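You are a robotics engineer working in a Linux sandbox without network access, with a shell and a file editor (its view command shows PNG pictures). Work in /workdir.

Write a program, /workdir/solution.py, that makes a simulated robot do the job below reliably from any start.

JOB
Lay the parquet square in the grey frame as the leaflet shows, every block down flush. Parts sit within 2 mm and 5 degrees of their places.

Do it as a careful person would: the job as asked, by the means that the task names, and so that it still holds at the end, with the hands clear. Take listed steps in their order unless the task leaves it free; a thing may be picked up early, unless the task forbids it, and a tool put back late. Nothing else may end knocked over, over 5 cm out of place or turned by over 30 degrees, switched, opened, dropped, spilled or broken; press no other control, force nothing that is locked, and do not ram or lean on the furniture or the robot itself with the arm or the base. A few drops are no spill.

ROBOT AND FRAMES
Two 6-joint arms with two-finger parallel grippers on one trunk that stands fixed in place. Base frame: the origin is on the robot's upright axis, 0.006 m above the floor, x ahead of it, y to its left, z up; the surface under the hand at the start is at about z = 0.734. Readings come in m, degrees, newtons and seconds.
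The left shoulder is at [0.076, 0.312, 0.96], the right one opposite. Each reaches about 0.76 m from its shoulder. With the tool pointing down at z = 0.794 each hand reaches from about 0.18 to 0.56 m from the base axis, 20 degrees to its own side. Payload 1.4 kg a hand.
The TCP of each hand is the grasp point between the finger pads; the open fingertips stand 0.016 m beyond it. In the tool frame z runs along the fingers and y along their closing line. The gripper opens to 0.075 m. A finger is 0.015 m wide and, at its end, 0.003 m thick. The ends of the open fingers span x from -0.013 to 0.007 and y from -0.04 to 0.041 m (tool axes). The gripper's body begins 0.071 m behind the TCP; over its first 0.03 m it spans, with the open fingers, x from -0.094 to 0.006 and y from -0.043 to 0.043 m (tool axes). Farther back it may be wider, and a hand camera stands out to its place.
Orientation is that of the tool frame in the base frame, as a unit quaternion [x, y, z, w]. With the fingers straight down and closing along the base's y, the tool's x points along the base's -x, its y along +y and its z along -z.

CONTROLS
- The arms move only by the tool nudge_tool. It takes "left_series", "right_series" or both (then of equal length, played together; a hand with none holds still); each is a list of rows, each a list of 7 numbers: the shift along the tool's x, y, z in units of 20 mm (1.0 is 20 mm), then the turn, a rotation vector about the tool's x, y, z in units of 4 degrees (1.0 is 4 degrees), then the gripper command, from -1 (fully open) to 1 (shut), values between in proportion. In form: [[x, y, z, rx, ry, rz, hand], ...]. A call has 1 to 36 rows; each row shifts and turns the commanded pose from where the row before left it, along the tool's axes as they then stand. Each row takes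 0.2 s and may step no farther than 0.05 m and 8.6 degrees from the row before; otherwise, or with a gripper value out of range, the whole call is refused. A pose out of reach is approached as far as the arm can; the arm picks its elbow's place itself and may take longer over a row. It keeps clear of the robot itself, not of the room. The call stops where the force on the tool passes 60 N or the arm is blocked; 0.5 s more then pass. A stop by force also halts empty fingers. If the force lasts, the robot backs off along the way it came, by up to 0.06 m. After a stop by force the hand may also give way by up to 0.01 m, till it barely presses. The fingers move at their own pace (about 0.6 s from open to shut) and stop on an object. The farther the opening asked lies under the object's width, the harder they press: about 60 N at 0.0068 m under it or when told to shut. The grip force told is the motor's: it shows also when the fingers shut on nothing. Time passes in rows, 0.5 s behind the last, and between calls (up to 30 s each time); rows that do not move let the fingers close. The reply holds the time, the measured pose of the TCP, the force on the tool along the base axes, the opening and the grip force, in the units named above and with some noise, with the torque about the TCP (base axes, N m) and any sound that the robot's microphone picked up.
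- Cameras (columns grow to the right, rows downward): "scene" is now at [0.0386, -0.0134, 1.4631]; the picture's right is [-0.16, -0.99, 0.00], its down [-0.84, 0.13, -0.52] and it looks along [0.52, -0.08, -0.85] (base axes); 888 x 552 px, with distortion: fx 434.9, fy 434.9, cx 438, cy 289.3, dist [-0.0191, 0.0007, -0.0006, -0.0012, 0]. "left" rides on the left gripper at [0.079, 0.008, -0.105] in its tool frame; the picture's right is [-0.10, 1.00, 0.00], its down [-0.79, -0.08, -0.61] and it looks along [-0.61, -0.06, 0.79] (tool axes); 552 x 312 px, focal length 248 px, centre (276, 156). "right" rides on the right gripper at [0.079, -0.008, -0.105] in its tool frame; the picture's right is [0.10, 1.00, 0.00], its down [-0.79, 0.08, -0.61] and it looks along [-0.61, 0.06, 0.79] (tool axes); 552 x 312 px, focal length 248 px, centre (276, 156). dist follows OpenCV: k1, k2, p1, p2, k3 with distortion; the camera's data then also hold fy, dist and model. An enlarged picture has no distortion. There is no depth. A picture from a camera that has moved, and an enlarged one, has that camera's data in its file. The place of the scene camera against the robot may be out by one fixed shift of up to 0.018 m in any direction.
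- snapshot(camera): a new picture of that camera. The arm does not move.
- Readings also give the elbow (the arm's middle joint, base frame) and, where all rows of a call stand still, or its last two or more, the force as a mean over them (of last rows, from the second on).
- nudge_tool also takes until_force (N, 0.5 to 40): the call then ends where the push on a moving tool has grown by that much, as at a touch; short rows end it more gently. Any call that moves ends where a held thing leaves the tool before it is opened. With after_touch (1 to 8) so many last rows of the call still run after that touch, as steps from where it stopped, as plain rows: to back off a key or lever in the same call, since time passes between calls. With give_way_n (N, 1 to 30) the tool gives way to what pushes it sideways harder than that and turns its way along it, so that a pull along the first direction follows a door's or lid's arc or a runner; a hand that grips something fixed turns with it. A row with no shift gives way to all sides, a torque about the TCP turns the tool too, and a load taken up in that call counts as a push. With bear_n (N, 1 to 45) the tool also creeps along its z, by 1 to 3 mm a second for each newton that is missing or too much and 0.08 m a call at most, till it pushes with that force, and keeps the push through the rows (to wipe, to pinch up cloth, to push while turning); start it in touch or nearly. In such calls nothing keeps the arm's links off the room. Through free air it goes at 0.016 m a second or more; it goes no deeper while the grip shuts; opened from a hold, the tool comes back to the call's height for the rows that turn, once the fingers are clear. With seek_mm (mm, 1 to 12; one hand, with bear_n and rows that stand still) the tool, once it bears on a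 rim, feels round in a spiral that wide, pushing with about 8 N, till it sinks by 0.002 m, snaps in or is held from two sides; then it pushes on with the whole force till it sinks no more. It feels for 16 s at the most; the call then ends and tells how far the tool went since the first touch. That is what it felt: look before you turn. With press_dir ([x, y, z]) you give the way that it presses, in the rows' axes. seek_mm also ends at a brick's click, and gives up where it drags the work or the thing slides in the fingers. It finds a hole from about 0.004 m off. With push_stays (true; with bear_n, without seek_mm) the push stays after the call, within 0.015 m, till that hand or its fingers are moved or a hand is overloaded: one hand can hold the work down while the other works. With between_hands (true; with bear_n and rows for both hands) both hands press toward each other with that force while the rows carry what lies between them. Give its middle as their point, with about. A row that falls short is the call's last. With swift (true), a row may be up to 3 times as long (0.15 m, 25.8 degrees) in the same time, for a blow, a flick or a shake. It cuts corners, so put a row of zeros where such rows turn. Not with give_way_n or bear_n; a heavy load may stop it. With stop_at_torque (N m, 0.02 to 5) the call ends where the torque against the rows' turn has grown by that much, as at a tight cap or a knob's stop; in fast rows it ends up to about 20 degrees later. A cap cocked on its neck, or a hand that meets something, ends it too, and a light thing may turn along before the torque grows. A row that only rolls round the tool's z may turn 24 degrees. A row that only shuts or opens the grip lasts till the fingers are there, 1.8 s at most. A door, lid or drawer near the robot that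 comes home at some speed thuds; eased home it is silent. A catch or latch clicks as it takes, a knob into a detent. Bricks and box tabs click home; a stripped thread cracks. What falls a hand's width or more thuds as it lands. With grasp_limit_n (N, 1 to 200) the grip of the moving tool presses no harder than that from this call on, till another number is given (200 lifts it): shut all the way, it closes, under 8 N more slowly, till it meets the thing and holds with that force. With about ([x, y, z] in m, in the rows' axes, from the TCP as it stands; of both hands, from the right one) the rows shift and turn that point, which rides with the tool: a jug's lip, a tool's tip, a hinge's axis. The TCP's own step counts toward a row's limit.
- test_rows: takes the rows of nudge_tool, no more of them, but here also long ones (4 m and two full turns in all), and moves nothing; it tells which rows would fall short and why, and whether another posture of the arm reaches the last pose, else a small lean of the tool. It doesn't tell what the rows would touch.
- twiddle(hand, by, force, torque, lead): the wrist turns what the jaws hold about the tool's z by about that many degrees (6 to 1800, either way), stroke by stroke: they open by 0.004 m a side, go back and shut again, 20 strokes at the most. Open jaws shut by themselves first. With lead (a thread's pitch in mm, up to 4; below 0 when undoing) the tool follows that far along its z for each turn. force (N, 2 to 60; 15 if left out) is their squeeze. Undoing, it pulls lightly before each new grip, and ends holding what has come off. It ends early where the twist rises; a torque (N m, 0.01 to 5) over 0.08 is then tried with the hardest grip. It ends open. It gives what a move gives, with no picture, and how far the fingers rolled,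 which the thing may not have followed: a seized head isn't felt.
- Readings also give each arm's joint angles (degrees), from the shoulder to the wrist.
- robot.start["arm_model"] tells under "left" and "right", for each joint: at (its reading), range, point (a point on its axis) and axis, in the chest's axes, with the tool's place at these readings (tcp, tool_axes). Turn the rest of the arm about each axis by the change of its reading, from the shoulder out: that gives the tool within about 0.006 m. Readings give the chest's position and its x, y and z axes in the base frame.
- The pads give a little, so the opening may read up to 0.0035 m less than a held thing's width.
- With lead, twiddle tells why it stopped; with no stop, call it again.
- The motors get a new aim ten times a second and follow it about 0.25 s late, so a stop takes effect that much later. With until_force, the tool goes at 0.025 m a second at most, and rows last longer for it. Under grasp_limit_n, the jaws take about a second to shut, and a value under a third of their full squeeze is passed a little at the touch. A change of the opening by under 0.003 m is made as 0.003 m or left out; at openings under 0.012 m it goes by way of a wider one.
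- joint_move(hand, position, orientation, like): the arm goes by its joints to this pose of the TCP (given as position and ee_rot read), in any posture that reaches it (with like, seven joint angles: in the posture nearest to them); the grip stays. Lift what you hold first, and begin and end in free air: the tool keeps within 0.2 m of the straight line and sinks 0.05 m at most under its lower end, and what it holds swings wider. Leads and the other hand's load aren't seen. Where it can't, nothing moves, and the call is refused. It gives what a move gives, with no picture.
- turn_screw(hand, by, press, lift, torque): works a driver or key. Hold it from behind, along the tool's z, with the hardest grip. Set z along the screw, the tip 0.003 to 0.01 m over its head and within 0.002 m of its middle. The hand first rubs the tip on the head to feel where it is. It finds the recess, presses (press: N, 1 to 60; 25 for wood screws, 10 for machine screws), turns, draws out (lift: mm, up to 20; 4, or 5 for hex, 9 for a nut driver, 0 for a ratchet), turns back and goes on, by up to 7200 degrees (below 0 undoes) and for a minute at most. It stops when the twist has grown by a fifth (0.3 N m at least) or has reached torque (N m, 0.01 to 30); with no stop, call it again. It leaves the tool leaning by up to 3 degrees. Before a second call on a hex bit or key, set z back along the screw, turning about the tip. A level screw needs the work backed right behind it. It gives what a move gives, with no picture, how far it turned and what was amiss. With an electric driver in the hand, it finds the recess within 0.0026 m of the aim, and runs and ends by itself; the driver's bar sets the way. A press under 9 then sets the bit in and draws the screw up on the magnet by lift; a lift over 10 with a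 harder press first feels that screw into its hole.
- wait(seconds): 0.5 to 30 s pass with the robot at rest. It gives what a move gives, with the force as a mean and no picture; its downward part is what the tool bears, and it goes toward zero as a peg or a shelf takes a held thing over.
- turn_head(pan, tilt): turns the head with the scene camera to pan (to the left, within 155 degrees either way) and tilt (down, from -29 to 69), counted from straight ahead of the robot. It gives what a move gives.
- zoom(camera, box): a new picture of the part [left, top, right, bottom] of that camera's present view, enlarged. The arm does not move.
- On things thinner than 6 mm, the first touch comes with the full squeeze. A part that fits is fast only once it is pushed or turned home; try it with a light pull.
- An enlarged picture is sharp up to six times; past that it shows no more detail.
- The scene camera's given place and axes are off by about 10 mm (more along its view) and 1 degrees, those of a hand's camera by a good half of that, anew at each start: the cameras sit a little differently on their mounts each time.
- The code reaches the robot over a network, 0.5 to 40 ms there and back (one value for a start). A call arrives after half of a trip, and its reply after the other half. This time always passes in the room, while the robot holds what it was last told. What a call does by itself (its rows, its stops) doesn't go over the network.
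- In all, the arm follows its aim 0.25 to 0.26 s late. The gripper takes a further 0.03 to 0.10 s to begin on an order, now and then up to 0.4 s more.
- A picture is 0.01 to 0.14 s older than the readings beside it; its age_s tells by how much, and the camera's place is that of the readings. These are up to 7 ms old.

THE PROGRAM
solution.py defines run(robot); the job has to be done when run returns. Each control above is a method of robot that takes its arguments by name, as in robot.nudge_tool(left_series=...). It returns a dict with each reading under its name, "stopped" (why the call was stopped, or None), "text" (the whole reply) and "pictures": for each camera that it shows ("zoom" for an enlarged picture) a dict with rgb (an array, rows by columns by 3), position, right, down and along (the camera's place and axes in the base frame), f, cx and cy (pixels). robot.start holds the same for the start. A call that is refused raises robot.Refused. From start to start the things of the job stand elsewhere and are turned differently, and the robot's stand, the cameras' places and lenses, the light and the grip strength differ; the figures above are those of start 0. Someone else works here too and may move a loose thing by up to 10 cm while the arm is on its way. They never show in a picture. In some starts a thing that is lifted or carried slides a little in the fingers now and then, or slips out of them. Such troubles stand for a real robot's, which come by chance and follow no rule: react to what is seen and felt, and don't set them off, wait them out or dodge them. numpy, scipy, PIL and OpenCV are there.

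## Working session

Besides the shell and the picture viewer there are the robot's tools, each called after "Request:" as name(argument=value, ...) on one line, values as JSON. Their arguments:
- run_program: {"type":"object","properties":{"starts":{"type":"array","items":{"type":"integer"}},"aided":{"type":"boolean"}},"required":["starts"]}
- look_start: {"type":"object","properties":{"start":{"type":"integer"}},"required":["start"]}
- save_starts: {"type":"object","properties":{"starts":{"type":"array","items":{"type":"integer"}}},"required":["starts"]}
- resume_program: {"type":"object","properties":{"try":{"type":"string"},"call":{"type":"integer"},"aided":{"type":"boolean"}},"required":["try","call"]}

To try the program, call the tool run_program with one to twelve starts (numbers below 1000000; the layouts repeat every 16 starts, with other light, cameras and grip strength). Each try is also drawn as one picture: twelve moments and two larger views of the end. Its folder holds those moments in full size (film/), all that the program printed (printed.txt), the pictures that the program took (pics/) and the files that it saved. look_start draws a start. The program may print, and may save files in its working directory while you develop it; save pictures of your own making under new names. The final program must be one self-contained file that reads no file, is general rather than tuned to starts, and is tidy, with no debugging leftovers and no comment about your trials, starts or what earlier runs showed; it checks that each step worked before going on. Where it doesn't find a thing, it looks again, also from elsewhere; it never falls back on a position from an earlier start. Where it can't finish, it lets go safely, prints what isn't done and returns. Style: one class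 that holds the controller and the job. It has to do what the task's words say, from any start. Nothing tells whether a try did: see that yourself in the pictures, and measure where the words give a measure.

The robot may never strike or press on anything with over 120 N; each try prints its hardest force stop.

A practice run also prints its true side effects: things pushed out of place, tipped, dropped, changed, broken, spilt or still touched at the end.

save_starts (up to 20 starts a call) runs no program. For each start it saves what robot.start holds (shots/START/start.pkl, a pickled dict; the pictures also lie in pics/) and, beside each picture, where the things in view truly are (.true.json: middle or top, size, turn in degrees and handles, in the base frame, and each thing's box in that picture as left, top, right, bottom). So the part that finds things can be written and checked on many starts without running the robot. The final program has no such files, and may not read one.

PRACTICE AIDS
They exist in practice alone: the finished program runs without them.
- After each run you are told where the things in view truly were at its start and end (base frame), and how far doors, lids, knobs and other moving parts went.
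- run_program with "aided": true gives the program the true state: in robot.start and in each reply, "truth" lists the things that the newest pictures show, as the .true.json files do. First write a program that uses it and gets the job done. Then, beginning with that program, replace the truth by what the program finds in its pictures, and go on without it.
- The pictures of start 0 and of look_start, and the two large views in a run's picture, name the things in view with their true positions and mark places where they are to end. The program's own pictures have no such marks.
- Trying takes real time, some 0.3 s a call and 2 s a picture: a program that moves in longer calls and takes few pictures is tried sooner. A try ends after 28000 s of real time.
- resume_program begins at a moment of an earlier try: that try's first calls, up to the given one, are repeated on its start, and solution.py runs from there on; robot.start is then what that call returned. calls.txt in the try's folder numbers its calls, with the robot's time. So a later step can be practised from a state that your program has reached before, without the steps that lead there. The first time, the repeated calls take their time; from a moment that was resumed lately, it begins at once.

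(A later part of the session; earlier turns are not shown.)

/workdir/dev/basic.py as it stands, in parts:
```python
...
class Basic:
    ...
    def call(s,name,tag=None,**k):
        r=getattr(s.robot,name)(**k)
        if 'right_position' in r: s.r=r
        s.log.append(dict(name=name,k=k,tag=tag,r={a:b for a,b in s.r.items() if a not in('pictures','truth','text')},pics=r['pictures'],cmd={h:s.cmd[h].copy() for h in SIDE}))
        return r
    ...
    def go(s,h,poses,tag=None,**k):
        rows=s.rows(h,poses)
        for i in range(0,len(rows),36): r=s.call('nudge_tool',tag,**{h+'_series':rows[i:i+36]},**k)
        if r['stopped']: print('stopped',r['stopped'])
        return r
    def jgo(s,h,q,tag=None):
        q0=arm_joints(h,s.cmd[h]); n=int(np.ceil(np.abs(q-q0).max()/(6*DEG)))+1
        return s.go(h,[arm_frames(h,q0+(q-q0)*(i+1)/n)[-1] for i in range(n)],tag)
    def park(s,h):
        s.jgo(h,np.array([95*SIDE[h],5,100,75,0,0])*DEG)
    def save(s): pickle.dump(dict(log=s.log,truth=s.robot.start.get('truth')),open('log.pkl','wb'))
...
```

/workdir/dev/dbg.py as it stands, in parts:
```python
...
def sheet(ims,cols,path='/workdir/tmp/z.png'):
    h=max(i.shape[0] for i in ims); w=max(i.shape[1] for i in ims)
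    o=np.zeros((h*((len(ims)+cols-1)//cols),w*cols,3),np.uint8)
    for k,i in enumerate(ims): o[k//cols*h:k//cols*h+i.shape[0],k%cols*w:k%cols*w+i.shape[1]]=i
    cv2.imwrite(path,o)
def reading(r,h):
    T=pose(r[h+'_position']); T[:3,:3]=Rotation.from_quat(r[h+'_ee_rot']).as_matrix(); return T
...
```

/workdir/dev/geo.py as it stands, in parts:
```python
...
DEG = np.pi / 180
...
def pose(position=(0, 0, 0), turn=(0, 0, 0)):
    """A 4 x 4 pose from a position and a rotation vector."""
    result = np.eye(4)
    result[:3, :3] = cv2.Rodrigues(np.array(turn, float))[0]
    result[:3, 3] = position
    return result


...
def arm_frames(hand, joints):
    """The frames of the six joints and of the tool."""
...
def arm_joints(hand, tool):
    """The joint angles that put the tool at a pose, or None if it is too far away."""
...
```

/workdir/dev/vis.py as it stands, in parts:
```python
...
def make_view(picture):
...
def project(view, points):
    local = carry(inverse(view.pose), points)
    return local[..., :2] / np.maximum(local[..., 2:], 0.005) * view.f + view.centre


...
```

View /workdir/start0/pics/000_scene.png

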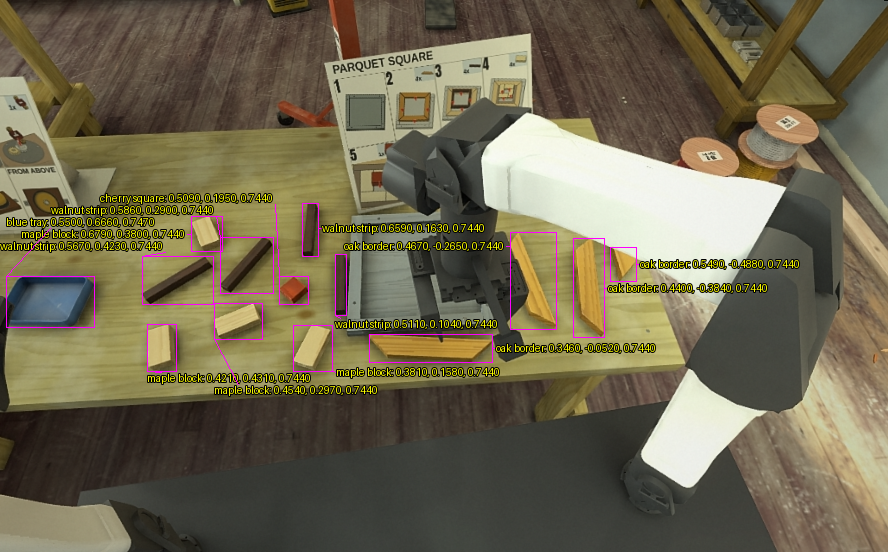

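```bash
cd /workdir && cat tmp/top.py tmp/f2.py tmp/h2.py; python3 -c "
import pickle
d=pickle.load(open('runs/007_start9/log.pkl','rb'))
for t in d['truth'] if isinstance(d['truth'],list) else d['truth'].items(): print(t)
print([(e['name'],e['tag']) for e in d['log']])
"
```

```text
import sys,pickle; sys.path.insert(0,'dev')
from geo import *
def view(p):
    T=np.eye(4); T[:3,:3]=Rotation.from_matrix(np.c_[p['right'],p['down'],p['along']]).as_matrix(); T[:3,3]=p['position']
    return Record(pose=T,f=p['f'],c=np.array([p['cx'],p['cy']])-0.5,im=p['rgb'])
def proj(v,P):
    q=carry(inverse(v.pose),P); return q[...,:2]/q[...,2:]*v.f+v.c
outs=[]
for s in range(8):
    D=pickle.load(open(f'runs/005_start{s}/log.pkl','rb'))
    vs=[view(e['pics']['zoom']) for e in D['log'] if e['name']=='zoom']
    X,Y=np.meshgrid(np.arange(0.85,0.15,-0.002),np.arange(0.85,-0.75,-0.002),indexing='ij')
    P=np.dstack([X,Y,X*0+0.76]); o=np.zeros(X.shape+(3,),np.uint8)
    for v in vs:
        uv=proj(v,P).astype(np.float32); w=cv2.remap(cv2.blur(v.im,(3,3)),uv[...,0],uv[...,1],1); m=(uv>1).all(-1)&(uv<[886,547]).all(-1); o[m]=w[m]
    outs.append(o)
cv2.imwrite('tmp/z.png',np.vstack([np.hstack(outs[i:i+2]) for i in range(0,8,2)])[...,::-1])
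import sys; sys.path.insert(0,'tmp')
from ba import *

OZ=np.array([-47,-34,-16.5,-11,3.5,14.5])*MM
th=np.array([22.2,16.8,9.5,7.5,4.9,3.0, 16,-4.2,-33.4,1.2,7.0,7.0])*MM; th0=th.copy()
IDX=[(0,1),(1,2),(2,3),(3,4),(4,5),(6,7),(7,8),(8,9)]
def pts(th):
    return np.r_[np.c_[np.interp(OZ,OZ[[0,-1]],th[10:12]),th[:6],OZ],[[3*MM,th[12],th[6]],[th[7],th[12],th[6]],[th[13],th[12],2*MM],[th[8],th[9],-16.3*MM]]]
th=np.r_[th,.15*MM,-16.6*MM]; th0=th.copy(); ps=np.full(len(th),3*MM); ps[[6,10,11]]=.01*MM
def make(th,g,gap):
    P=pts(th)
    return [Record(shape=Record(edges=(P*[1,sg,1])[np.array(IDX)],bevels=np.zeros((len(IDX),3)),hulls=[]),pose=g.pose@pose((0,sg*gap/2,0))) for sg in (-1,1)]
G=[]
for f in [f'runs/007_start{s}/log.pkl' for s in range(8,16)]+['runs/006_start2/log.pkl','runs/006_start3/log.pkl']:
    L=pickle.load(open(f,'rb'))['log']
    for h in SIDE:
        sets=[]
        for e in L:
            if e['tag']=='finger' and e['k']['camera']==h and e['name']=='zoom' and e['r'][h+'_finger_gap']>.02:
                v=make_view(e['pics']['zoom']); v.pose=inverse(reading(e['r'],h))@v.pose; sets.append(([v],e['r'][h+'_finger_gap']))
        for s_ in sets: s_[0][0].pose=sets[0][0][0].pose
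        if sets: G.append(Record(sets=sets,pose=np.eye(4),pose0=np.eye(4),spread=sp(4,4,5,.6,.6,.6),others=[],h=h,f=f))

for it in range(10):
    th=ba_step(G,make,th,th0,ps,it in (0,4))
print(pts(th)/MM)
A=np.array([six(g.pose) for g in G]); print(A.mean(0),A.std(0))
# repeatability: fit from two of three gaps
for g in G[:5]:
    o=[]
    for skip in range(3):
        k=Record(**vars(g)); k.sets=[s for i,s in enumerate(g.sets) if i!=skip]
        import io,contextlib
        with contextlib.redirect_stdout(io.StringIO()): ba_step([k],make,th,th,ps*1e-4,False)
        o.append(six(k.pose))
    print(np.ptp(o,axis=0))
pickle.dump((th,[(g.f,g.h,g.pose) for g in G]),open('tmp/finger1.pkl','wb'))
import sys; sys.path.insert(0,'tmp')
from ba import *
import vis
G=[];GF=[];GH=[];_,mounts=pickle.load(open('tmp/finger1.pkl','rb'))
for s,h,g in ((2,'left',(0.46,0.144,0.755,13*DEG)),(3,'right',(0.42,-0.16,0.755,-8*DEG))):
    D=pickle.load(open(f'runs/006_start{s}/log.pkl','rb')); L=D['log']
    vs=[make_view(e['pics']['zoom']) for e in L if e['tag']=='piece']; fr=[make_view(e['pics']['zoom']) for e in L if e['tag']=='frame']
    tr=D['truth'][:13]; zt={2:.7457,3:.7482}[s]
    cam0=vs[0].pose.copy()
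    for it in range(3):
        obj=[];img=[];Bs=[]
        for v,t in zip(vs,tr):
            best=None
            for fl in ((0,np.pi) if 'oak' in t['name'] else (0,)):
                B=Record(shape=SHAPES[t['name'].split()[0]],pose=flat_pose(*t['centre'][:2],zt+THICK,t['yaw']*DEG+fl))
                r=fit([v],[B],[],B.pose,sp(10,10,6,.1,.1,1) if it==0 else sp(2,2,.01,.01,.01,1)); B.pose=r.motion@B.pose
                if best is None or r.support>best[0]: best=(r.support,B)
            Bs.append(best[1])
            if best[0]>.8: obj.append([*t['centre'][:2],zt+THICK]); img.append(project(v,best[1].pose[:3,3])/v.f-v.centre/v.f)
        def res(x):
            q=carry(inverse(cam0@pose(x[:3],x[3:])),obj); return (q[:,:2]/q[:,2:]-img).ravel()*850
        o=optimize.least_squares(res,np.zeros(6),loss='soft_l1',x_scale=.01); cam=cam0@pose(o.x[:3],o.x[3:])
        for v in vs+fr: v.pose=cam
    print(len(obj),six(inverse(cam0)@cam),o.fun.std())
    for v,t,B in zip(vs,tr,Bs): G.append(Record(sets=[([v],t['name'].split()[0])],pose=B.pose,pose0=B.pose,spread=sp(2,2,.01,.01,.01,1),others=[]))
    F=Record(shape=FRAME,pose=flat_pose(*g)); r=fit(fr[:1],[F],[],F.pose,sp(10,10,15,1,1,2)); F.pose=r.motion@F.pose
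    r=fit(fr[1:],[F],[],F.pose,sp(10,10,15,1,1,2),False); F.pose=r.motion@F.pose; print('frame',six(F.pose),zt,r.support)
    P=flat_pose(*F.pose[:2,3],zt,yaw_of(F.pose)); GF.append(Record(sets=[(fr[1:],0)],pose=P,pose0=P,spread=sp(2,2,.01,.01,.01,1),others=[]))
    M=[m for a,b,m in mounts if a==f'runs/006_start{s}/log.pkl'][0]
    for e in L:
        if e['tag'] in('pose','small','sidehand'):
            v=make_view(e['pics'][h]); T=reading(e['r'],h); v.pose=T@inverse(M)@inverse(T)@v.pose
            for Q in gripper_parts(e['r'][h+'_finger_gap']): hide(v,carry(T,Q),5)
            GH.append(Record(sets=[([v],0)],pose=T,pose0=T,spread=sp(8,8,8,2.5,2.5,2.5),others=[],s=s,e=e,h=h,F=flat_pose(*F.pose[:3,3],yaw_of(F.pose)),Bs=Bs,eye=cam[:3,3],zt=zt))
K=list(SHAPES); th=np.r_[np.array([SHAPES[k].outline[0] for k in K]).ravel(),THICK,CHAMFER]; th0=th.copy()
def make(th,g,k):
    i=K.index(k); return [Record(shape=prism((mitred if i==0 else rectangle)(*th[2*i:2*i+2]),-th[8],0,th[9]),pose=g.pose)]
ps=np.full(10,MM); ps[9]=.01*MM
for it in range(3): th=ba_step(G,make,th,th0,ps,False,.7)
print(th*2/MM,ba_step.sd*2/MM)

th=np.array([114.5,24.05,9.2,1.6])*MM; th0=th.copy()
def make(th,g,_):
    k=th[0]/.1145; top=g.eye+(carry(g.F,[0,0,.0092])-g.eye)*k; F=g.F.copy(); F[:3,3]=top-UP*th[2]
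    vis.FRAME_INNER=th[0]; vis.FRAME_OUTER=th[0]+th[1]; vis.RAIL=th[2]; vis.PLATE=F[2,3]-g.zt; vis.PLATE_HALF=vis.FRAME_OUTER+th[3]
    return moved([Record(shape=frame_shape(),pose=F)]+g.Bs,g.pose@inverse(g.pose0))
for it in range(4): th=ba_step(GH,make,th,th0,np.full(4,MM),it==0,.7)
print(th/MM,ba_step.sd/MM,vis.PLATE); make(th,GH[0],0); print(vis.PLATE)
pickle.dump([dict(s=g.s,h=g.h,true=g.pose0@inverse(g.pose)@g.pose0,read=g.pose0,cmd=g.e['cmd'][g.h],r=g.e['r'],tag=g.e['tag'],sup=g.last.support,err=g.last.error) for g in GH if hasattr(g,'last')],open('tmp/poses.pkl','wb'))
{'name': 'oak border', 'centre': [0.483, -0.132, 0.745], 'size': [0.227, 0.038, 0.019], 'yaw': -169.0, 'tilt': 0, 'foot_top_z': [0.736, 0.755]}
{'name': 'oak border', 'centre': [0.43, -0.231, 0.745], 'size': [0.227, 0.038, 0.019], 'yaw': 6.0, 'tilt': 0, 'foot_top_z': [0.736, 0.755]}
{'name': 'oak border', 'centre': [0.397, -0.294, 0.745], 'size': [0.227, 0.038, 0.019], 'yaw': 3.0, 'tilt': 0, 'foot_top_z': [0.736, 0.755]}
{'name': 'oak border', 'centre': [0.393, -0.385, 0.745], 'size': [0.227, 0.038, 0.019], 'yaw': 1.0, 'tilt': 0, 'foot_top_z': [0.736, 0.755]}
{'name': 'walnut strip', 'centre': [0.403, 0.212, 0.745], 'size': [0.133, 0.019, 0.019], 'yaw': -6.0, 'tilt': 0, 'foot_top_z': [0.736, 0.755]}
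{'name': 'walnut strip', 'centre': [0.647, 0.476, 0.745], 'size': [0.133, 0.019, 0.019], 'yaw': 109.0, 'tilt': 0, 'foot_top_z': [0.736, 0.755]}
{'name': 'walnut strip', 'centre': [0.384, 0.425, 0.745], 'size': [0.133, 0.019, 0.019], 'yaw': 7.0, 'tilt': 0, 'foot_top_z': [0.736, 0.755]}
{'name': 'walnut strip', 'centre': [0.455, 0.537, 0.745], 'size': [0.133, 0.019, 0.019], 'yaw': 31.0, 'tilt': 0, 'foot_top_z': [0.736, 0.755]}
{'name': 'maple block', 'centre': [0.233, 0.057, 0.745], 'size': [0.076, 0.038, 0.019], 'yaw': 177.0, 'tilt': 0, 'foot_top_z': [0.736, 0.755]}
{'name': 'maple block', 'centre': [0.229, 0.173, 0.745], 'size': [0.076, 0.038, 0.019], 'yaw': 103.0, 'tilt': 0, 'foot_top_z': [0.736, 0.755]}
{'name': 'maple block', 'centre': [0.243, 0.518, 0.745], 'size': [0.076, 0.038, 0.019], 'yaw': -158.0, 'tilt': 0, 'foot_top_z': [0.736, 0.755]}
{'name': 'maple block', 'centre': [0.37, 0.317, 0.745], 'size': [0.076, 0.038, 0.019], 'yaw': -162.0, 'tilt': 0, 'foot_top_z': [0.736, 0.755]}
{'name': 'cherry square', 'centre': [0.546, 0.323, 0.745], 'size': [0.038, 0.038, 0.019], 'yaw': 179.0, 'tilt': 0, 'foot_top_z': [0.736, 0.755]}
{'name': 'stripped gear', 'centre': [0.215, 0.827, 0.74], 'size': [0.036, 0.036, 0.008], 'yaw': -57.0, 'tilt': 0, 'foot_top_z': [0.736, 0.744]}
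[('nudge_tool', None), ('zoom', 'finger'), ('nudge_tool', None), ('zoom', 'finger'), ('nudge_tool', None), ('zoom', 'finger'), ('nudge_tool', None), ('nudge_tool', None), ('zoom', 'finger'), ('nudge_tool', None), ('zoom', 'finger'), ('nudge_tool', None), ('zoom', 'finger'), ('nudge_tool', None), ('turn_head', None), ('snapshot', None), ('zoom', 'tile'), ('zoom', 'tile'), ('zoom', 'tile'), ('zoom', 'tile'), ('zoom', 'tile'), ('zoom', 'tile')]
```

```bash
cd /workdir && cat > dev/data.py <<'E'
import pickle
def load(s):
    D=pickle.load(open(f'/workdir/runs/{"005" if s<8 else "007"}_start{s}/log.pkl','rb'))
    D['tiles']=[e['pics']['zoom'] for e in D['log'] if e['name']=='zoom' and e['k']['camera']=='scene']
    D['snap']=[e['pics']['scene'] for e in D['log'] if e['name']=='snapshot'][0]
    return D
E
cat > tmp/top.py <<'E'
import sys,pickle; sys.path.insert(0,'dev')
from dbg import *
from data import load
outs=[]
for s in range(16):
    D=load(s)
    vs=[make_view(p) for p in D['tiles']]
    X,Y=np.meshgrid(np.arange(0.85,0.15,-0.003),np.arange(0.85,-0.75,-0.003),indexing='ij')
    P=np.dstack([X,Y,X*0+0.76]); o=np.zeros(X.shape+(3,),np.uint8)
    for v in vs:
        uv=project(v,P).astype(np.float32); w=cv2.remap(cv2.blur(v.image,(4,4)),uv[...,0],uv[...,1],1); m=(uv>1).all(-1)&(uv<[886,547]).all(-1); o[m]=w[m]
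    outs.append(o[...,::-1])
sheet(outs,3)
E
python3 tmp/top.py
```

```text
(no output)
```

View /workdir/tmp/z.png

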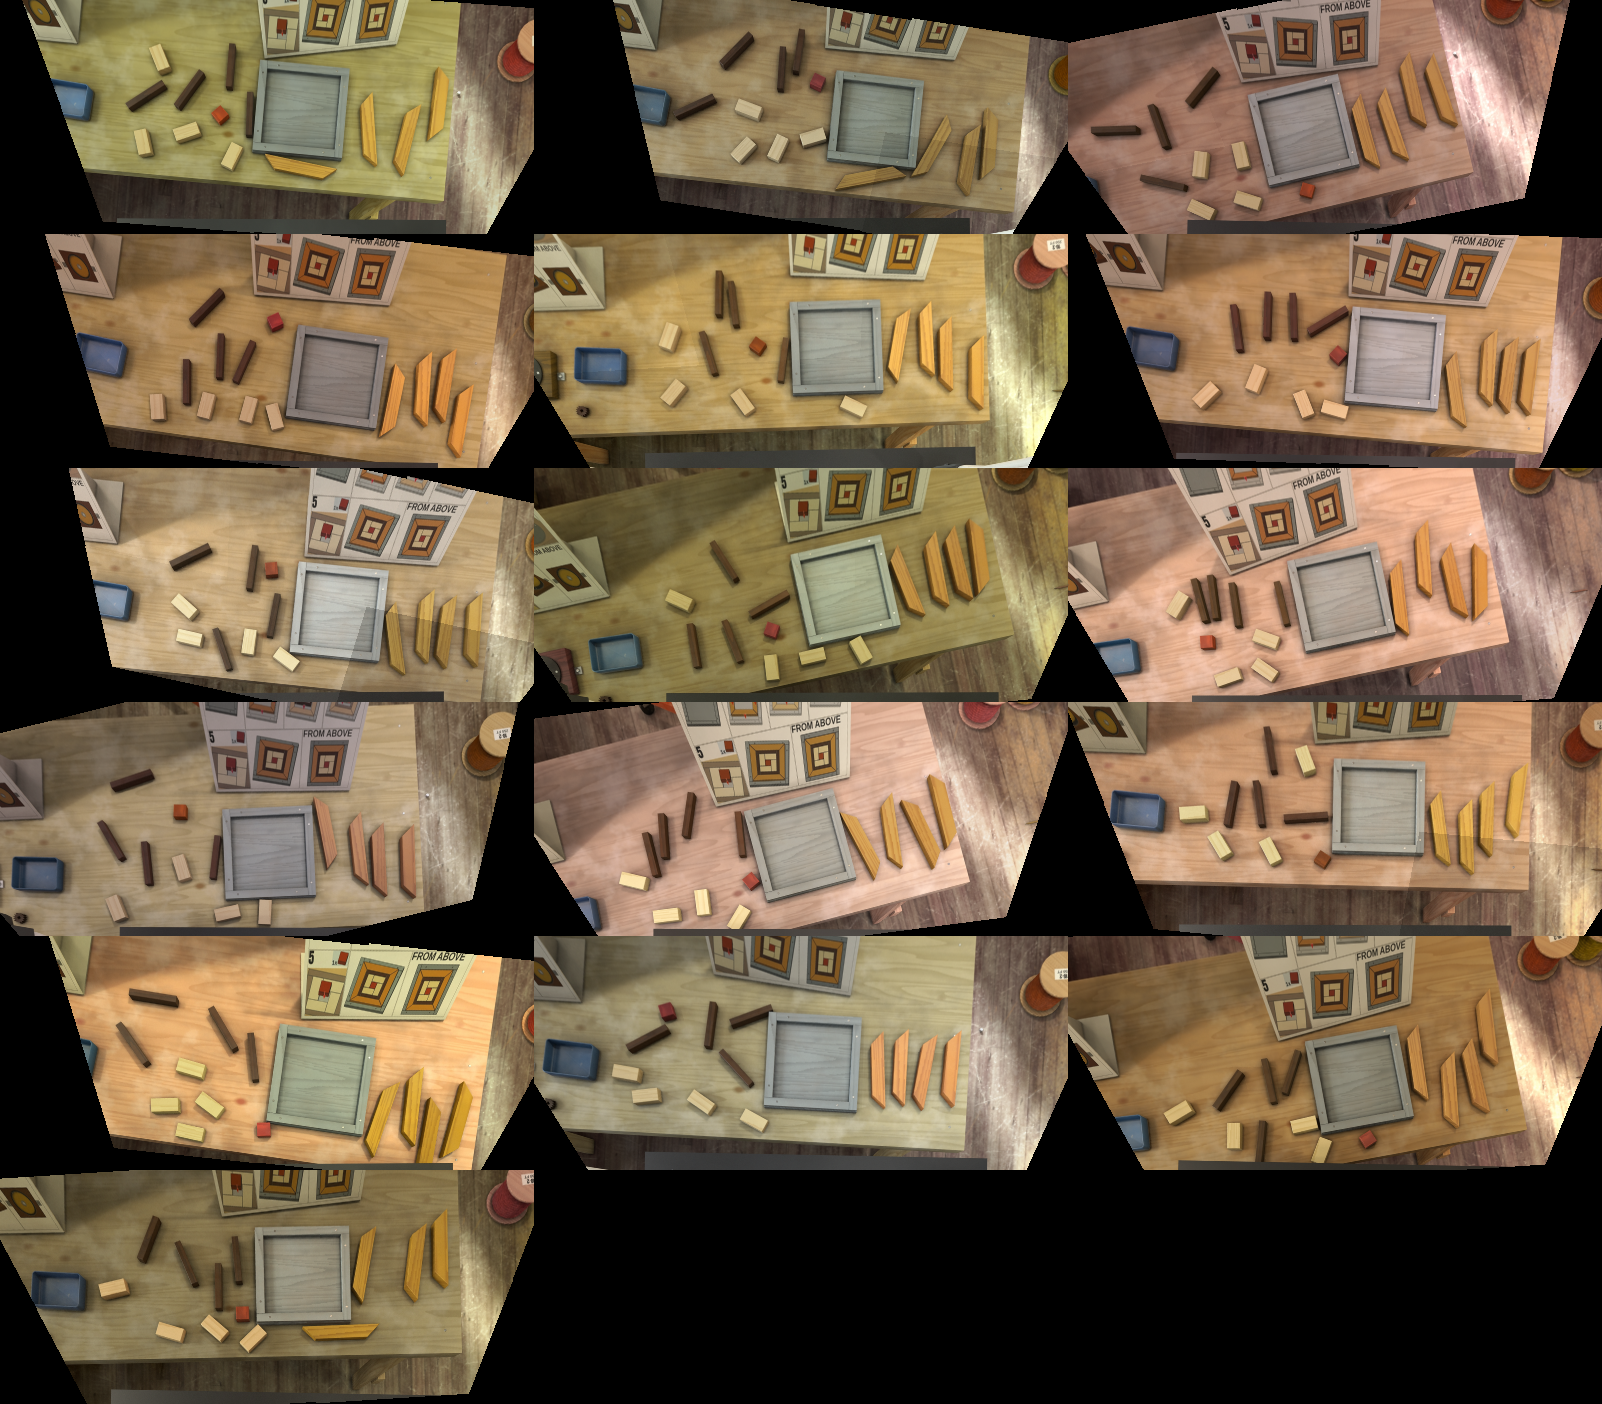

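```bash
cd /workdir && cat > solution.py <<'E'
import sys; sys.path.insert(0,'/workdir/dev')
from basic import *
def run(robot):
    b=Basic(robot); h='right'
    b.park('left')
    T=pose((0.42,-0.15,0.86),(0,np.pi,0))
    q0=arm_joints(h,T); b.jgo(h,q0)
    def J(ds,tag): b.go(h,[arm_frames(h,q0+np.array([1,1,-1,1,1,1])*d*DEG)[-1] for d in ds],tag)
    J([-3,-3,-2,-1,0],'pre')
    for k in list(range(1,26))+list(range(24,-16,-1)): J([k*.1],'stair')
    for n in (1,3,10,30):
        J([-6,-6,-5,-4,-3],'pre')
        for a,c in ((-3,0),(0,3),(3,0),(0,-3)): J(np.linspace(a,c,n+1)[1:],f'ramp{n}')
    for s in (.2,.4,.6,.8,1,1.2,1.5,2):
        J([-3,-3,-2,-1,0],'pre'); J([s],'fwd')
    for s in (.4,.8,1,1.2,1.4,1.6,2,2.5):
        J([3,3,2,1,0],'pre'); J([s],'rev')
    for k in range(3): b.call('wait','wait',seconds=5)
    b.save()
E
cat > tmp/j.py <<'E'
import sys; sys.path.insert(0,'dev')
from dbg import *
L=pickle.load(open(sys.argv[1]+'/log.pkl','rb'))['log']; h='right'
q0=arm_joints(h,pose((0.42,-0.15,0.86),(0,np.pi,0))); sg=np.array([1,1,-1,1,1,1])
for e in L:
    if e['tag']: print(e['tag'].ljust(7),'%5.2f'%((arm_joints(h,e['cmd'][h])-q0)[0]/DEG),(arm_joints(h,reading(e['r'],h))-q0)*sg/DEG,e['r'][h+'_ft_force'])
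E
```

```text
(no output)
```

Request:
run_program(starts=[3], aided=true)

```text
start 3: the program ran to its end; ended at 158 s after 123 calls; force stops 0; side effects: none; picture: runs/008_start3/film.png
truly, at the start (base frame, m): oak border middle [0.367, -0.355, 0.758], turned 169.0 degrees; oak border middle [0.407, -0.446, 0.758], turned -3.0 degrees; oak border middle [0.421, -0.512, 0.758], turned -8.0 degrees; oak border middle [0.312, -0.564, 0.758], turned -9.0 degrees; walnut strip middle [0.48, 0.103, 0.758], turned 156.0 degrees; walnut strip middle [0.644, 0.218, 0.758], turned 136.0 degrees; walnut strip middle [0.495, 0.176, 0.758], turned -2.0 degrees; walnut strip middle [0.416, 0.277, 0.758], turned 0.0 degrees; maple block middle [0.314, 0.008, 0.758], turned -164.0 degrees; maple block middle [0.334, 0.088, 0.758], turned -15.0 degrees; maple block middle [0.338, 0.364, 0.758], turned 4.0 degrees; maple block middle [0.344, 0.217, 0.758], turned -14.0 degrees; cherry square middle [0.604, 0.01, 0.758], turned 115.0 degrees; blue tray middle [0.491, 0.539, 0.761], turned -101.0 degrees; stripped gear middle [0.371, 0.624, 0.752], turned -67.0 degrees
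truly, at the end (base frame, m): oak border middle [0.367, -0.355, 0.758], turned 169.0 degrees; oak border middle [0.312, -0.564, 0.758], turned -9.0 degrees; walnut strip middle [0.48, 0.103, 0.758], turned 156.0 degrees; walnut strip middle [0.644, 0.218, 0.758], turned 136.0 degrees; walnut strip middle [0.495, 0.176, 0.758], turned -2.0 degrees; walnut strip middle [0.416, 0.277, 0.758], turned 0.0 degrees; maple block middle [0.314, 0.008, 0.758], turned -164.0 degrees; maple block middle [0.334, 0.088, 0.758], turned -15.0 degrees; maple block middle [0.338, 0.364, 0.758], turned 4.0 degrees; maple block middle [0.344, 0.217, 0.758], turned -14.0 degrees; cherry square middle [0.604, 0.01, 0.758], turned 115.0 degrees; leaflet middle [0.775, -0.139, 0.881], turned -93.0 degrees; stripped gear middle [0.371, 0.624, 0.752], turned -67.0 degrees
```

```bash
cd /workdir && python3 tmp/j.py runs/008_start3 | cut -c1-56
```

```text
pre      0.00 [-0.23 -0.91 -0.59 -0.49 -0.56 -0.34] [-2.
stair    0.10 [-0.22 -0.8  -0.66 -0.56 -0.6  -0.33] [-2.
stair    0.20 [-0.22 -0.68 -0.48 -0.4  -0.64 -0.33] [-0.
stair    0.30 [ 0.01 -0.28 -0.07  0.09 -0.32 -0.22] [-1.
stair    0.40 [ 0.19 -0.28  0.    0.16 -0.32 -0.04] [-2.
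stair    0.50 [ 0.19 -0.28  0.02  0.18 -0.32 -0.04] [-1.
stair    0.60 [ 0.19 -0.28  0.02  0.18 -0.32 -0.04] [-1.
stair    0.70 [ 0.21 -0.3  -0.01  0.17 -0.32 -0.02] [-1.
stair    0.80 [0.59 0.37 0.86 0.83 0.24 0.36] [-0.4, -0.
stair    0.90 [0.6  0.48 1.03 1.03 0.31 0.49] [-1.3, 0.0
stair    1.00 [0.6  0.48 1.03 1.03 0.31 0.49] [-0.9, -1.
stair    1.10 [0.77 0.48 1.02 1.03 0.3  0.66] [-1.9, -0.
stair    1.20 [0.76 0.46 1.02 1.04 0.3  0.64] [-0.3, -1.
stair    1.30 [1.11 0.81 1.11 1.47 0.77 0.89] [-1.5, -1.
stair    1.40 [1.11 0.84 1.17 1.49 0.77 0.89] [-1.4, -0.
stair    1.50 [1.11 0.84 1.17 1.49 0.77 0.89] [-2.3, -0.
stair    1.60 [1.19 0.91 1.14 1.4  0.77 0.97] [-1.2, -1.
stair    1.70 [1.36 0.92 1.08 1.27 0.92 1.03] [-1.0, -0.
stair    1.80 [1.37 0.97 1.2  1.42 1.13 1.5 ] [-2.8, -0.
stair    1.90 [1.59 0.93 1.15 1.31 1.17 1.71] [-1.2, -1.
stair    2.00 [1.72 1.48 1.88 1.99 1.46 1.74] [0.8, -0.4
stair    2.10 [1.7  1.54 1.94 2.09 1.42 1.73] [-0.5, -0.
stair    2.20 [1.77 1.51 1.89 2.07 1.42 1.79] [-1.3, 0.3
stair    2.30 [1.94 1.49 1.85 2.03 1.67 1.73] [-0.8, -0.
stair    2.40 [1.94 1.49 1.85 2.03 1.67 1.73] [-0.2, -0.
stair    2.50 [2.1  1.52 1.87 2.03 1.66 1.9 ] [-1.2, -0.
stair    2.40 [2.1  1.52 1.87 2.03 1.66 1.9 ] [-1.1, -0.
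stair    2.30 [2.08 1.55 1.93 2.06 1.67 1.87] [-0.8, -0.
stair    2.20 [2.08 1.53 1.89 2.04 1.66 1.88] [0.1, -0.1
stair    2.10 [2.03 1.55 2.   2.13 1.66 1.94] [-1.8, -1.
stair    2.00 [1.89 1.5  1.97 2.1  1.56 1.92] [-0.6, -0.
stair    1.90 [1.91 1.49 1.93 2.06 1.56 1.82] [0.0, -1.1
stair    1.80 [1.92 1.5  1.94 2.07 1.56 1.83] [-0.7, -0.
stair    1.70 [1.79 1.55 2.02 1.99 1.61 1.81] [0.2, -0.5
stair    1.60 [1.76 1.52 1.97 1.97 1.61 1.78] [-1.2, -0.
stair    1.50 [1.77 1.53 1.99 1.98 1.61 1.79] [1.0, 0.3,
stair    1.40 [1.75 1.54 2.01 1.99 1.61 1.77] [0.2, 0.9,
stair    1.30 [1.36 1.47 1.51 1.56 1.36 1.6 ] [0.6, 0.7,
stair    1.20 [1.33 1.46 1.48 1.55 1.36 1.58] [0.8, 0.0,
stair    1.10 [1.33 1.46 1.48 1.55 1.36 1.58] [0.0, 1.0,
stair    1.00 [1.32 1.45 1.46 1.54 1.36 1.57] [1.1, 0.1,
stair    0.90 [1.34 1.54 1.61 1.69 1.57 1.59] [-0.5, -0.
stair    0.80 [0.89 1.45 1.5  1.59 1.11 1.36] [1.4, 0.6,
stair    0.70 [0.89 1.44 1.45 1.56 1.11 1.36] [0.9, -0.2
stair    0.60 [0.9  1.39 0.98 0.98 1.06 0.92] [2.6, 1.7,
stair    0.50 [0.85 1.5  1.11 1.15 1.12 0.87] [1.3, 1.1,
stair    0.40 [0.8  1.51 1.12 1.16 1.12 0.81] [1.6, 0.2,
stair    0.30 [0.73 1.5  1.08 1.12 1.13 0.74] [1.5, 0.1,
stair    0.20 [0.47 1.36 0.76 0.81 0.81 0.6 ] [2.4, 1.0,
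stair    0.10 [0.34 1.29 0.69 0.77 0.71 0.46] [1.5, 1.2,
stair   -0.00 [0.38 1.34 0.75 0.82 0.81 0.5 ] [1.9, 0.3,
stair   -0.10 [0.29 1.36 0.77 0.83 0.81 0.42] [2.1, 0.7,
stair   -0.20 [0.12 0.76 0.01 0.12 0.66 0.35] [2.2, 1.3,
stair   -0.30 [0.13 0.77 0.01 0.1  0.66 0.36] [1.3, 0.8,
stair   -0.40 [-0.23  0.69  0.1   0.21  0.19  0.12] [1.6
stair   -0.50 [-0.23  0.7   0.09  0.19  0.19  0.12] [1.9
stair   -0.60 [-0.23  0.7   0.09  0.19  0.19  0.12] [1.9
stair   -0.70 [-0.24  0.27 -0.33 -0.2   0.1  -0.35] [3.9
stair   -0.80 [-0.52  0.19 -0.54 -0.49 -0.33 -0.41] [2.3
stair   -0.90 [-0.6   0.19 -0.59 -0.49 -0.22 -0.48] [2.1
stair   -1.00 [-0.6   0.19 -0.59 -0.49 -0.22 -0.48] [1.7
stair   -1.10 [-0.77  0.14 -0.48 -0.38 -0.33 -0.66] [1.7
stair   -1.20 [-0.94  0.12 -0.52 -0.4  -0.69 -0.59] [1.8
stair   -1.30 [-1.01  0.14 -0.35 -0.24 -0.69 -0.78] [2.1
stair   -1.40 [-1.15 -0.48 -1.19 -1.02 -0.86 -0.8 ] [2.5
stair   -1.50 [-1.15 -0.41 -1.12 -0.9  -0.9  -0.81] [2.1
pre     -3.00 [-3.23 -4.17 -4.17 -4.   -3.69 -3.56] [-1.
ramp1    0.00 [-0.14 -0.67 -0.53 -0.35 -0.67 -0.25] [-0.
ramp1    3.00 [2.89 1.84 1.79 2.17 2.29 2.59] [-2.9, 0.0
ramp1   -0.00 [0.45 1.1  0.15 0.42 0.7  0.46] [3.2, 1.3,
ramp1   -3.00 [-2.83 -2.15 -2.59 -2.55 -2.45 -2.44] [4.0
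pre     -3.00 [-3.33 -4.11 -4.13 -3.84 -3.87 -3.54] [-1.
ramp3   -0.00 [-0.25 -0.63 -0.28 -0.09 -0.57 -0.59] [-2.
ramp3    3.00 [2.86 2.18 2.43 2.67 2.45 2.68] [-3.5, -2.
ramp3    0.00 [0.4  1.1  0.23 0.5  0.7  0.52] [0.5, 0.0,
ramp3   -3.00 [-2.72 -2.   -2.59 -2.44 -2.41 -2.57] [3.2
pre     -3.00 [-3.27 -3.92 -3.71 -3.61 -3.87 -3.48] [-0.
ramp10  -0.00 [-0.36 -1.07 -0.92 -0.67 -0.92 -0.58] [-1.
ramp10   3.00 [2.74 2.01 2.18 2.6  2.45 2.91] [-2.7, -1.
ramp10   0.00 [0.26 0.92 0.33 0.48 0.57 0.61] [1.1, 0.8,
ramp10  -3.00 [-2.68 -2.17 -2.66 -2.45 -2.38 -2.64] [3.2
pre     -3.00 [-3.17 -4.09 -3.85 -3.74 -3.58 -3.39] [-1.
ramp30  -0.00 [-0.35 -0.75 -0.63 -0.41 -0.78 -0.57] [-2.
ramp30   3.00 [2.54 2.3  2.8  2.97 2.32 2.47] [-1.5, -0.
ramp30   0.00 [0.44 1.08 0.31 0.49 0.74 0.79] [2.1, 1.1,
ramp30  -3.00 [-2.65 -1.74 -2.14 -2.01 -2.37 -2.39] [0.8
pre      0.00 [-0.17 -1.16 -0.78 -0.62 -0.73 -0.39] [-0.
fwd      0.20 [ 0.03 -0.68 -0.37 -0.22 -0.42 -0.32] [-1.
pre     -0.00 [-0.14 -1.32 -1.02 -0.81 -0.69 -0.25] [-1.
fwd      0.40 [ 0.25 -0.82 -0.55 -0.32 -0.27 -0.09] [-1.
pre     -0.00 [-0.09 -0.98 -0.71 -0.29 -0.53 -0.32] [-2.
fwd      0.60 [ 0.33 -0.43 -0.28  0.11 -0.11 -0.02] [-1.
pre      0.00 [-0.11 -1.38 -1.01 -0.81 -0.54 -0.11] [-1.
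fwd      0.80 [ 0.57 -0.11  0.1   0.42 -0.08  0.34] [-0.
pre     -0.00 [-0.21 -0.77 -0.41 -0.28 -0.74 -0.55] [-2.
fwd      1.00 [0.84 0.14 0.41 0.65 0.35 0.61] [-0.1, -0.
pre      0.00 [-0.03 -1.26 -0.84 -0.51 -0.51 -0.03] [-0.
fwd      1.20 [1.06 0.34 0.59 0.99 0.33 0.83] [-1.3, -0.
pre      0.00 [-0.04 -0.94 -0.61 -0.27 -0.63 -0.15] [-2.
fwd      1.50 [1.38 0.25 0.38 0.83 0.83 1.16] [-1.3, -0.
pre      0.00 [-0.08 -1.   -0.55 -0.17 -0.38 -0.2 ] [-1.
fwd      2.00 [1.98 0.73 0.89 1.28 1.52 1.65] [-0.7, -0.
pre      0.00 [0.5  0.82 0.37 0.72 0.78 0.5 ] [3.4, 1.6,
rev      0.40 [0.56 0.82 0.33 0.67 0.78 0.56] [1.8, -0.2
pre      0.00 [0.47 0.95 0.41 0.87 0.81 0.71] [2.3, 1.8,
rev      0.80 [0.74 1.05 0.54 1.09 0.98 0.76] [-1.7, -1.
pre      0.00 [0.45 1.07 0.69 0.99 0.7  0.69] [3.5, 1.5,
rev      1.00 [0.8  0.91 0.46 0.9  0.95 0.93] [-0.1, 0.5
pre      0.00 [0.51 0.84 0.43 0.86 0.74 0.52] [1.1, 1.6,
rev      1.20 [1.07 0.93 0.51 1.05 0.9  1.08] [-2.3, -0.
pre     -0.00 [0.4  0.99 0.41 0.82 0.45 0.52] [2.4, 2.5,
rev      1.40 [1.4  1.14 0.76 1.38 1.02 1.42] [-1.5, -1.
pre      0.00 [0.6  1.05 0.83 1.1  0.85 0.84] [2.3, 1.3,
rev      1.60 [1.74 1.22 1.51 2.09 1.37 1.76] [-2.4, -1.
pre      0.00 [0.59 1.07 0.76 1.21 0.76 0.83] [1.8, 1.0,
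rev      2.00 [1.94 1.16 1.2  1.82 1.62 2.08] [0.7, -0.4
pre      0.00 [0.56 1.33 1.2  1.46 0.62 0.68] [2.2, 0.2,
rev      2.50 [2.48 1.68 2.18 2.67 2.19 2.52] [-3.3, -1.
wait     2.50 [2.66 1.72 2.22 2.61 2.34 2.59] [-1.3, -0.
wait     2.50 [2.66 1.72 2.22 2.61 2.34 2.59] [-1.5, -1.
wait     2.50 [2.66 1.72 2.22 2.61 2.34 2.59] [-2.0, 0.3
```

```bash
cd /workdir && cat > tmp/j2.py <<'E'
import sys; sys.path.insert(0,'dev')
from dbg import *
L=pickle.load(open(sys.argv[1]+'/log.pkl','rb'))['log']; h='right'
T0=pose((0.42,-0.15,0.86),(0,np.pi,0)); q0=arm_joints(h,T0); sg=np.array([1,1,-1,1,1,1])
np.set_printoptions(precision=1,floatmode='fixed',sign=' ')
for e in L:
    if e['tag'] in sys.argv[2:]:
        R=reading(e['r'],h); C=e['cmd'][h]
        print('%5.1f'%((arm_joints(h,C)-q0)[0]/DEG),(np.array(e['r'][h+'_joint angles'])-q0/DEG)*sg,(C-T0)[:3,3]/MM,(R-T0)[:3,3]/MM)
E
python3 tmp/j2.py runs/008_start3 stair | head -45;  python3 tmp/j2.py runs/008_start3 pre | tail -16
```

```text
Traceback (most recent call last):
  File "/workdir/tmp/j2.py", line 9, in <module>
    print('%5.1f'%((arm_joints(h,C)-q0)[0]/DEG),(np.array(e['r'][h+'_joint angles'])-q0/DEG)*sg,(C-T0)[:3,3]/MM,(R-T0)[:3,3]/MM)
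                                                 ~~~~~~~~~~~~~~~~~~~~~~~~~~~~~~~~~~~^~~~~~~
ValueError: operands could not be broadcast together with shapes (7,) (6,) 
Traceback (most recent call last):
  File "/workdir/tmp/j2.py", line 9, in <module>
    print('%5.1f'%((arm_joints(h,C)-q0)[0]/DEG),(np.array(e['r'][h+'_joint angles'])-q0/DEG)*sg,(C-T0)[:3,3]/MM,(R-T0)[:3,3]/MM)
                                                 ~~~~~~~~~~~~~~~~~~~~~~~~~~~~~~~~~~~^~~~~~~
ValueError: operands could not be broadcast together with shapes (7,) (6,) 
```

```bash
cd /workdir && sed -i "s/(np.array(e\['r'\]\[h+'_joint angles'\])/(np.delete(e['r'][h+'_joint angles'],2)/" tmp/j2.py; python3 tmp/j2.py runs/008_start3 stair | head -45;  python3 tmp/j2.py runs/008_start3 pre | tail -16
```

```text
  0.1 [-0.2 -0.8 -0.6 -0.6 89.4 -0.3] [-0.2  0.4 -0.2] [ 0.2  0.1  2.6]
  0.2 [-0.2 -0.8 -0.6 -0.6 89.4 -0.3] [-0.4  0.8 -0.5] [ 0.2  0.2  2.6]
  0.3 [ 0.0 -0.2  0.1  0.2 89.7 -0.2] [-0.7  1.2 -0.7] [-0.6  0.7  1.7]
  0.4 [ 0.2 -0.2 -0.0  0.1 89.7 -0.1] [-0.9  1.6 -1.0] [-1.0  2.0  2.0]
  0.5 [ 0.2 -0.2 -0.0  0.1 89.7 -0.1] [-1.1  2.0 -1.2] [-1.0  2.0  2.1]
  0.6 [ 0.2 -0.2 -0.0  0.1 89.7 -0.1] [-1.3  2.5 -1.5] [-1.0  2.0  2.1]
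  0.7 [ 0.2 -0.2 -0.0  0.1 89.7 -0.1] [-1.6  2.9 -1.7] [-1.1  2.1  2.1]
  0.8 [  0.6   0.4   0.9   0.9  90.3   0.4] [-1.8  3.3 -2.0] [-0.9  3.5  1.2]
  0.9 [  0.6   0.4   0.9   0.9  90.3   0.5] [-2.0  3.7 -2.2] [-1.0  3.4  1.2]
  1.0 [  0.6   0.4   0.9   0.9  90.3   0.5] [-2.2  4.1 -2.4] [-1.0  3.4  1.2]
  1.1 [  0.7   0.4   0.9   0.9  90.3   0.7] [-2.5  4.5 -2.7] [-1.5  4.6  1.2]
  1.2 [  0.7   0.4   0.9   0.9  90.3   0.6] [-2.7  4.9 -2.9] [-1.5  4.5  1.3]
  1.3 [  1.0   0.8   1.1   1.4  90.7   0.8] [-2.9  5.3 -3.2] [-3.7  4.9 -0.4]
  1.4 [  1.0   0.8   1.1   1.4  90.7   0.8] [-3.1  5.7 -3.4] [-3.6  5.0 -0.4]
  1.5 [  1.0   0.8   1.1   1.4  90.7   0.8] [-3.4  6.1 -3.7] [-3.6  5.0 -0.4]
  1.6 [  1.1   0.9   1.2   1.4  90.7   0.9] [-3.6  6.5 -3.9] [-3.7  5.6 -1.0]
  1.7 [  1.3   1.0   1.3   1.4  90.9   1.0] [-3.8  6.9 -4.1] [-3.8  6.4 -1.4]
  1.8 [  1.3   1.0   1.3   1.4  91.1   1.5] [-4.0  7.3 -4.4] [-3.7  6.2 -1.3]
  1.9 [  1.5   1.0   1.3   1.4  91.1   1.6] [-4.3  7.7 -4.6] [-4.0  7.7 -1.3]
  2.0 [  1.7   1.5   1.9   2.0  91.6   1.7] [-4.5  8.1 -4.9] [-4.0  7.8 -1.8]
  2.1 [  1.7   1.6   2.0   2.1  91.5   1.7] [-4.7  8.5 -5.1] [-4.2  7.7 -1.9]
  2.2 [  1.8   1.6   1.9   2.1  91.5   1.8] [-5.0  8.9 -5.4] [-4.5  8.1 -1.9]
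  2.3 [  1.9   1.6   2.0   2.1  91.7   1.7] [-5.2  9.3 -5.6] [-4.7  8.4 -2.0]
  2.4 [  1.9   1.6   2.0   2.1  91.7   1.7] [-5.4  9.7 -5.8] [-4.7  8.4 -2.0]
  2.5 [  2.1   1.6   2.0   2.1  91.7   1.9] [-5.7 10.1 -6.1] [-5.1  9.6 -2.1]
  2.4 [  2.1   1.6   2.0   2.1  91.7   1.9] [-5.4  9.7 -5.8] [-5.1  9.6 -2.1]
  2.3 [  2.0   1.6   2.0   2.1  91.7   1.9] [-5.2  9.3 -5.6] [-4.9  9.5 -2.1]
  2.2 [  2.0   1.6   2.0   2.1  91.7   1.9] [-5.0  8.9 -5.4] [-5.0  9.5 -2.1]
  2.1 [  2.0   1.6   2.1   2.2  91.7   1.9] [-4.7  8.5 -5.1] [-4.7  9.3 -1.8]
  2.0 [  1.9   1.6   2.0   2.1  91.6   1.8] [-4.5  8.1 -4.9] [-4.4  8.7 -1.6]
  1.9 [  1.9   1.6   2.0   2.1  91.7   1.9] [-4.3  7.7 -4.6] [-4.5  8.7 -1.7]
  1.8 [  1.9   1.6   2.0   2.1  91.7   1.9] [-4.0  7.3 -4.4] [-4.5  8.8 -1.7]
  1.7 [  1.8   1.5   2.0   2.0  91.6   1.8] [-3.8  6.9 -4.1] [-3.5  8.1 -1.8]
  1.6 [  1.7   1.6   2.0   2.0  91.6   1.8] [-3.6  6.5 -3.9] [-3.5  7.8 -1.8]
  1.5 [  1.7   1.6   2.0   2.0  91.6   1.8] [-3.4  6.1 -3.7] [-3.5  7.9 -1.8]
  1.4 [  1.7   1.6   2.0   2.0  91.6   1.8] [-3.1  5.7 -3.4] [-3.4  7.8 -1.8]
  1.3 [  1.4   1.5   1.6   1.6  91.4   1.6] [-2.9  5.3 -3.2] [-3.3  5.6 -3.4]
  1.2 [  1.4   1.5   1.6   1.6  91.5   1.5] [-2.7  4.9 -2.9] [-3.3  5.4 -3.4]
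  1.1 [  1.4   1.5   1.6   1.6  91.5   1.5] [-2.5  4.5 -2.7] [-3.3  5.4 -3.4]
  1.0 [  1.4   1.5   1.6   1.6  91.5   1.5] [-2.2  4.1 -2.4] [-3.3  5.3 -3.4]
  0.9 [  1.3   1.6   1.6   1.6  91.5   1.4] [-2.0  3.7 -2.2] [-3.1  4.9 -3.4]
  0.8 [  0.9   1.5   1.6   1.6  91.1   1.2] [-1.8  3.3 -2.0] [-2.4  3.1 -3.2]
  0.7 [  0.9   1.5   1.6   1.6  91.1   1.2] [-1.6  2.9 -1.7] [-2.5  3.1 -3.3]
  0.6 [  0.9   1.5   1.1   1.0  91.1   0.9] [-1.3  2.5 -1.5] [-2.6  3.0 -5.1]
  0.5 [  0.8   1.5   1.1   1.1  91.1   0.8] [-1.1  2.0 -1.2] [-2.6  2.4 -5.2]
  0.0 [-0.2 -1.2 -0.8 -0.6 89.3 -0.4] [-0.0  0.0 -0.0] [ 0.1  0.8  4.5]
 -0.0 [-0.2 -1.3 -0.9 -0.8 89.3 -0.3] [ 0.0  0.0  0.0] [-0.1  0.9  4.5]
 -0.0 [-0.1 -0.9 -0.6 -0.3 89.5 -0.3] [-0.0 -0.0  0.0] [-1.1  0.3  3.7]
  0.0 [-0.2 -1.3 -0.9 -0.7 89.4 -0.2] [-0.0  0.0  0.0] [ 0.1  0.8  4.9]
 -0.0 [-0.2 -0.7 -0.3 -0.2 89.3 -0.5] [ 0.0 -0.0  0.0] [ 0.1  0.4  3.5]
  0.0 [-0.1 -1.2 -0.8 -0.5 89.5 -0.1] [-0.0  0.0  0.0] [-0.6  1.1  4.9]
  0.0 [-0.1 -0.9 -0.6 -0.3 89.4 -0.2] [-0.0  0.0 -0.0] [-1.0  1.2  3.9]
  0.0 [-0.1 -1.0 -0.5 -0.2 89.6 -0.2] [ 0.0  0.0 -0.0] [-0.6  0.2  4.5]
  0.0 [  0.4   0.9   0.5   0.8  90.7   0.5] [-0.0  0.0  0.0] [-2.8  0.5 -3.6]
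  0.0 [  0.5   1.0   0.4   0.8  90.8   0.6] [-0.0  0.0  0.0] [-3.4  0.2 -4.2]
  0.0 [  0.4   1.1   0.7   1.0  90.7   0.6] [-0.0  0.0  0.0] [-2.7  0.6 -3.9]
  0.0 [  0.4   0.9   0.5   0.8  90.7   0.4] [-0.0  0.0  0.0] [-3.2  0.6 -3.4]
 -0.0 [  0.4   1.0   0.4   0.8  90.5   0.4] [-0.0 -0.0 -0.0] [-3.4  0.6 -4.4]
  0.0 [  0.6   1.1   0.9   1.1  90.8   0.8] [-0.0  0.0  0.0] [-2.6  1.4 -3.2]
  0.0 [  0.6   1.2   0.9   1.3  90.8   0.8] [-0.0  0.0  0.0] [-3.5  1.2 -3.5]
  0.0 [  0.6   1.3   1.0   1.3  90.7   0.7] [-0.0  0.0  0.0] [-2.8  1.6 -3.4]
```

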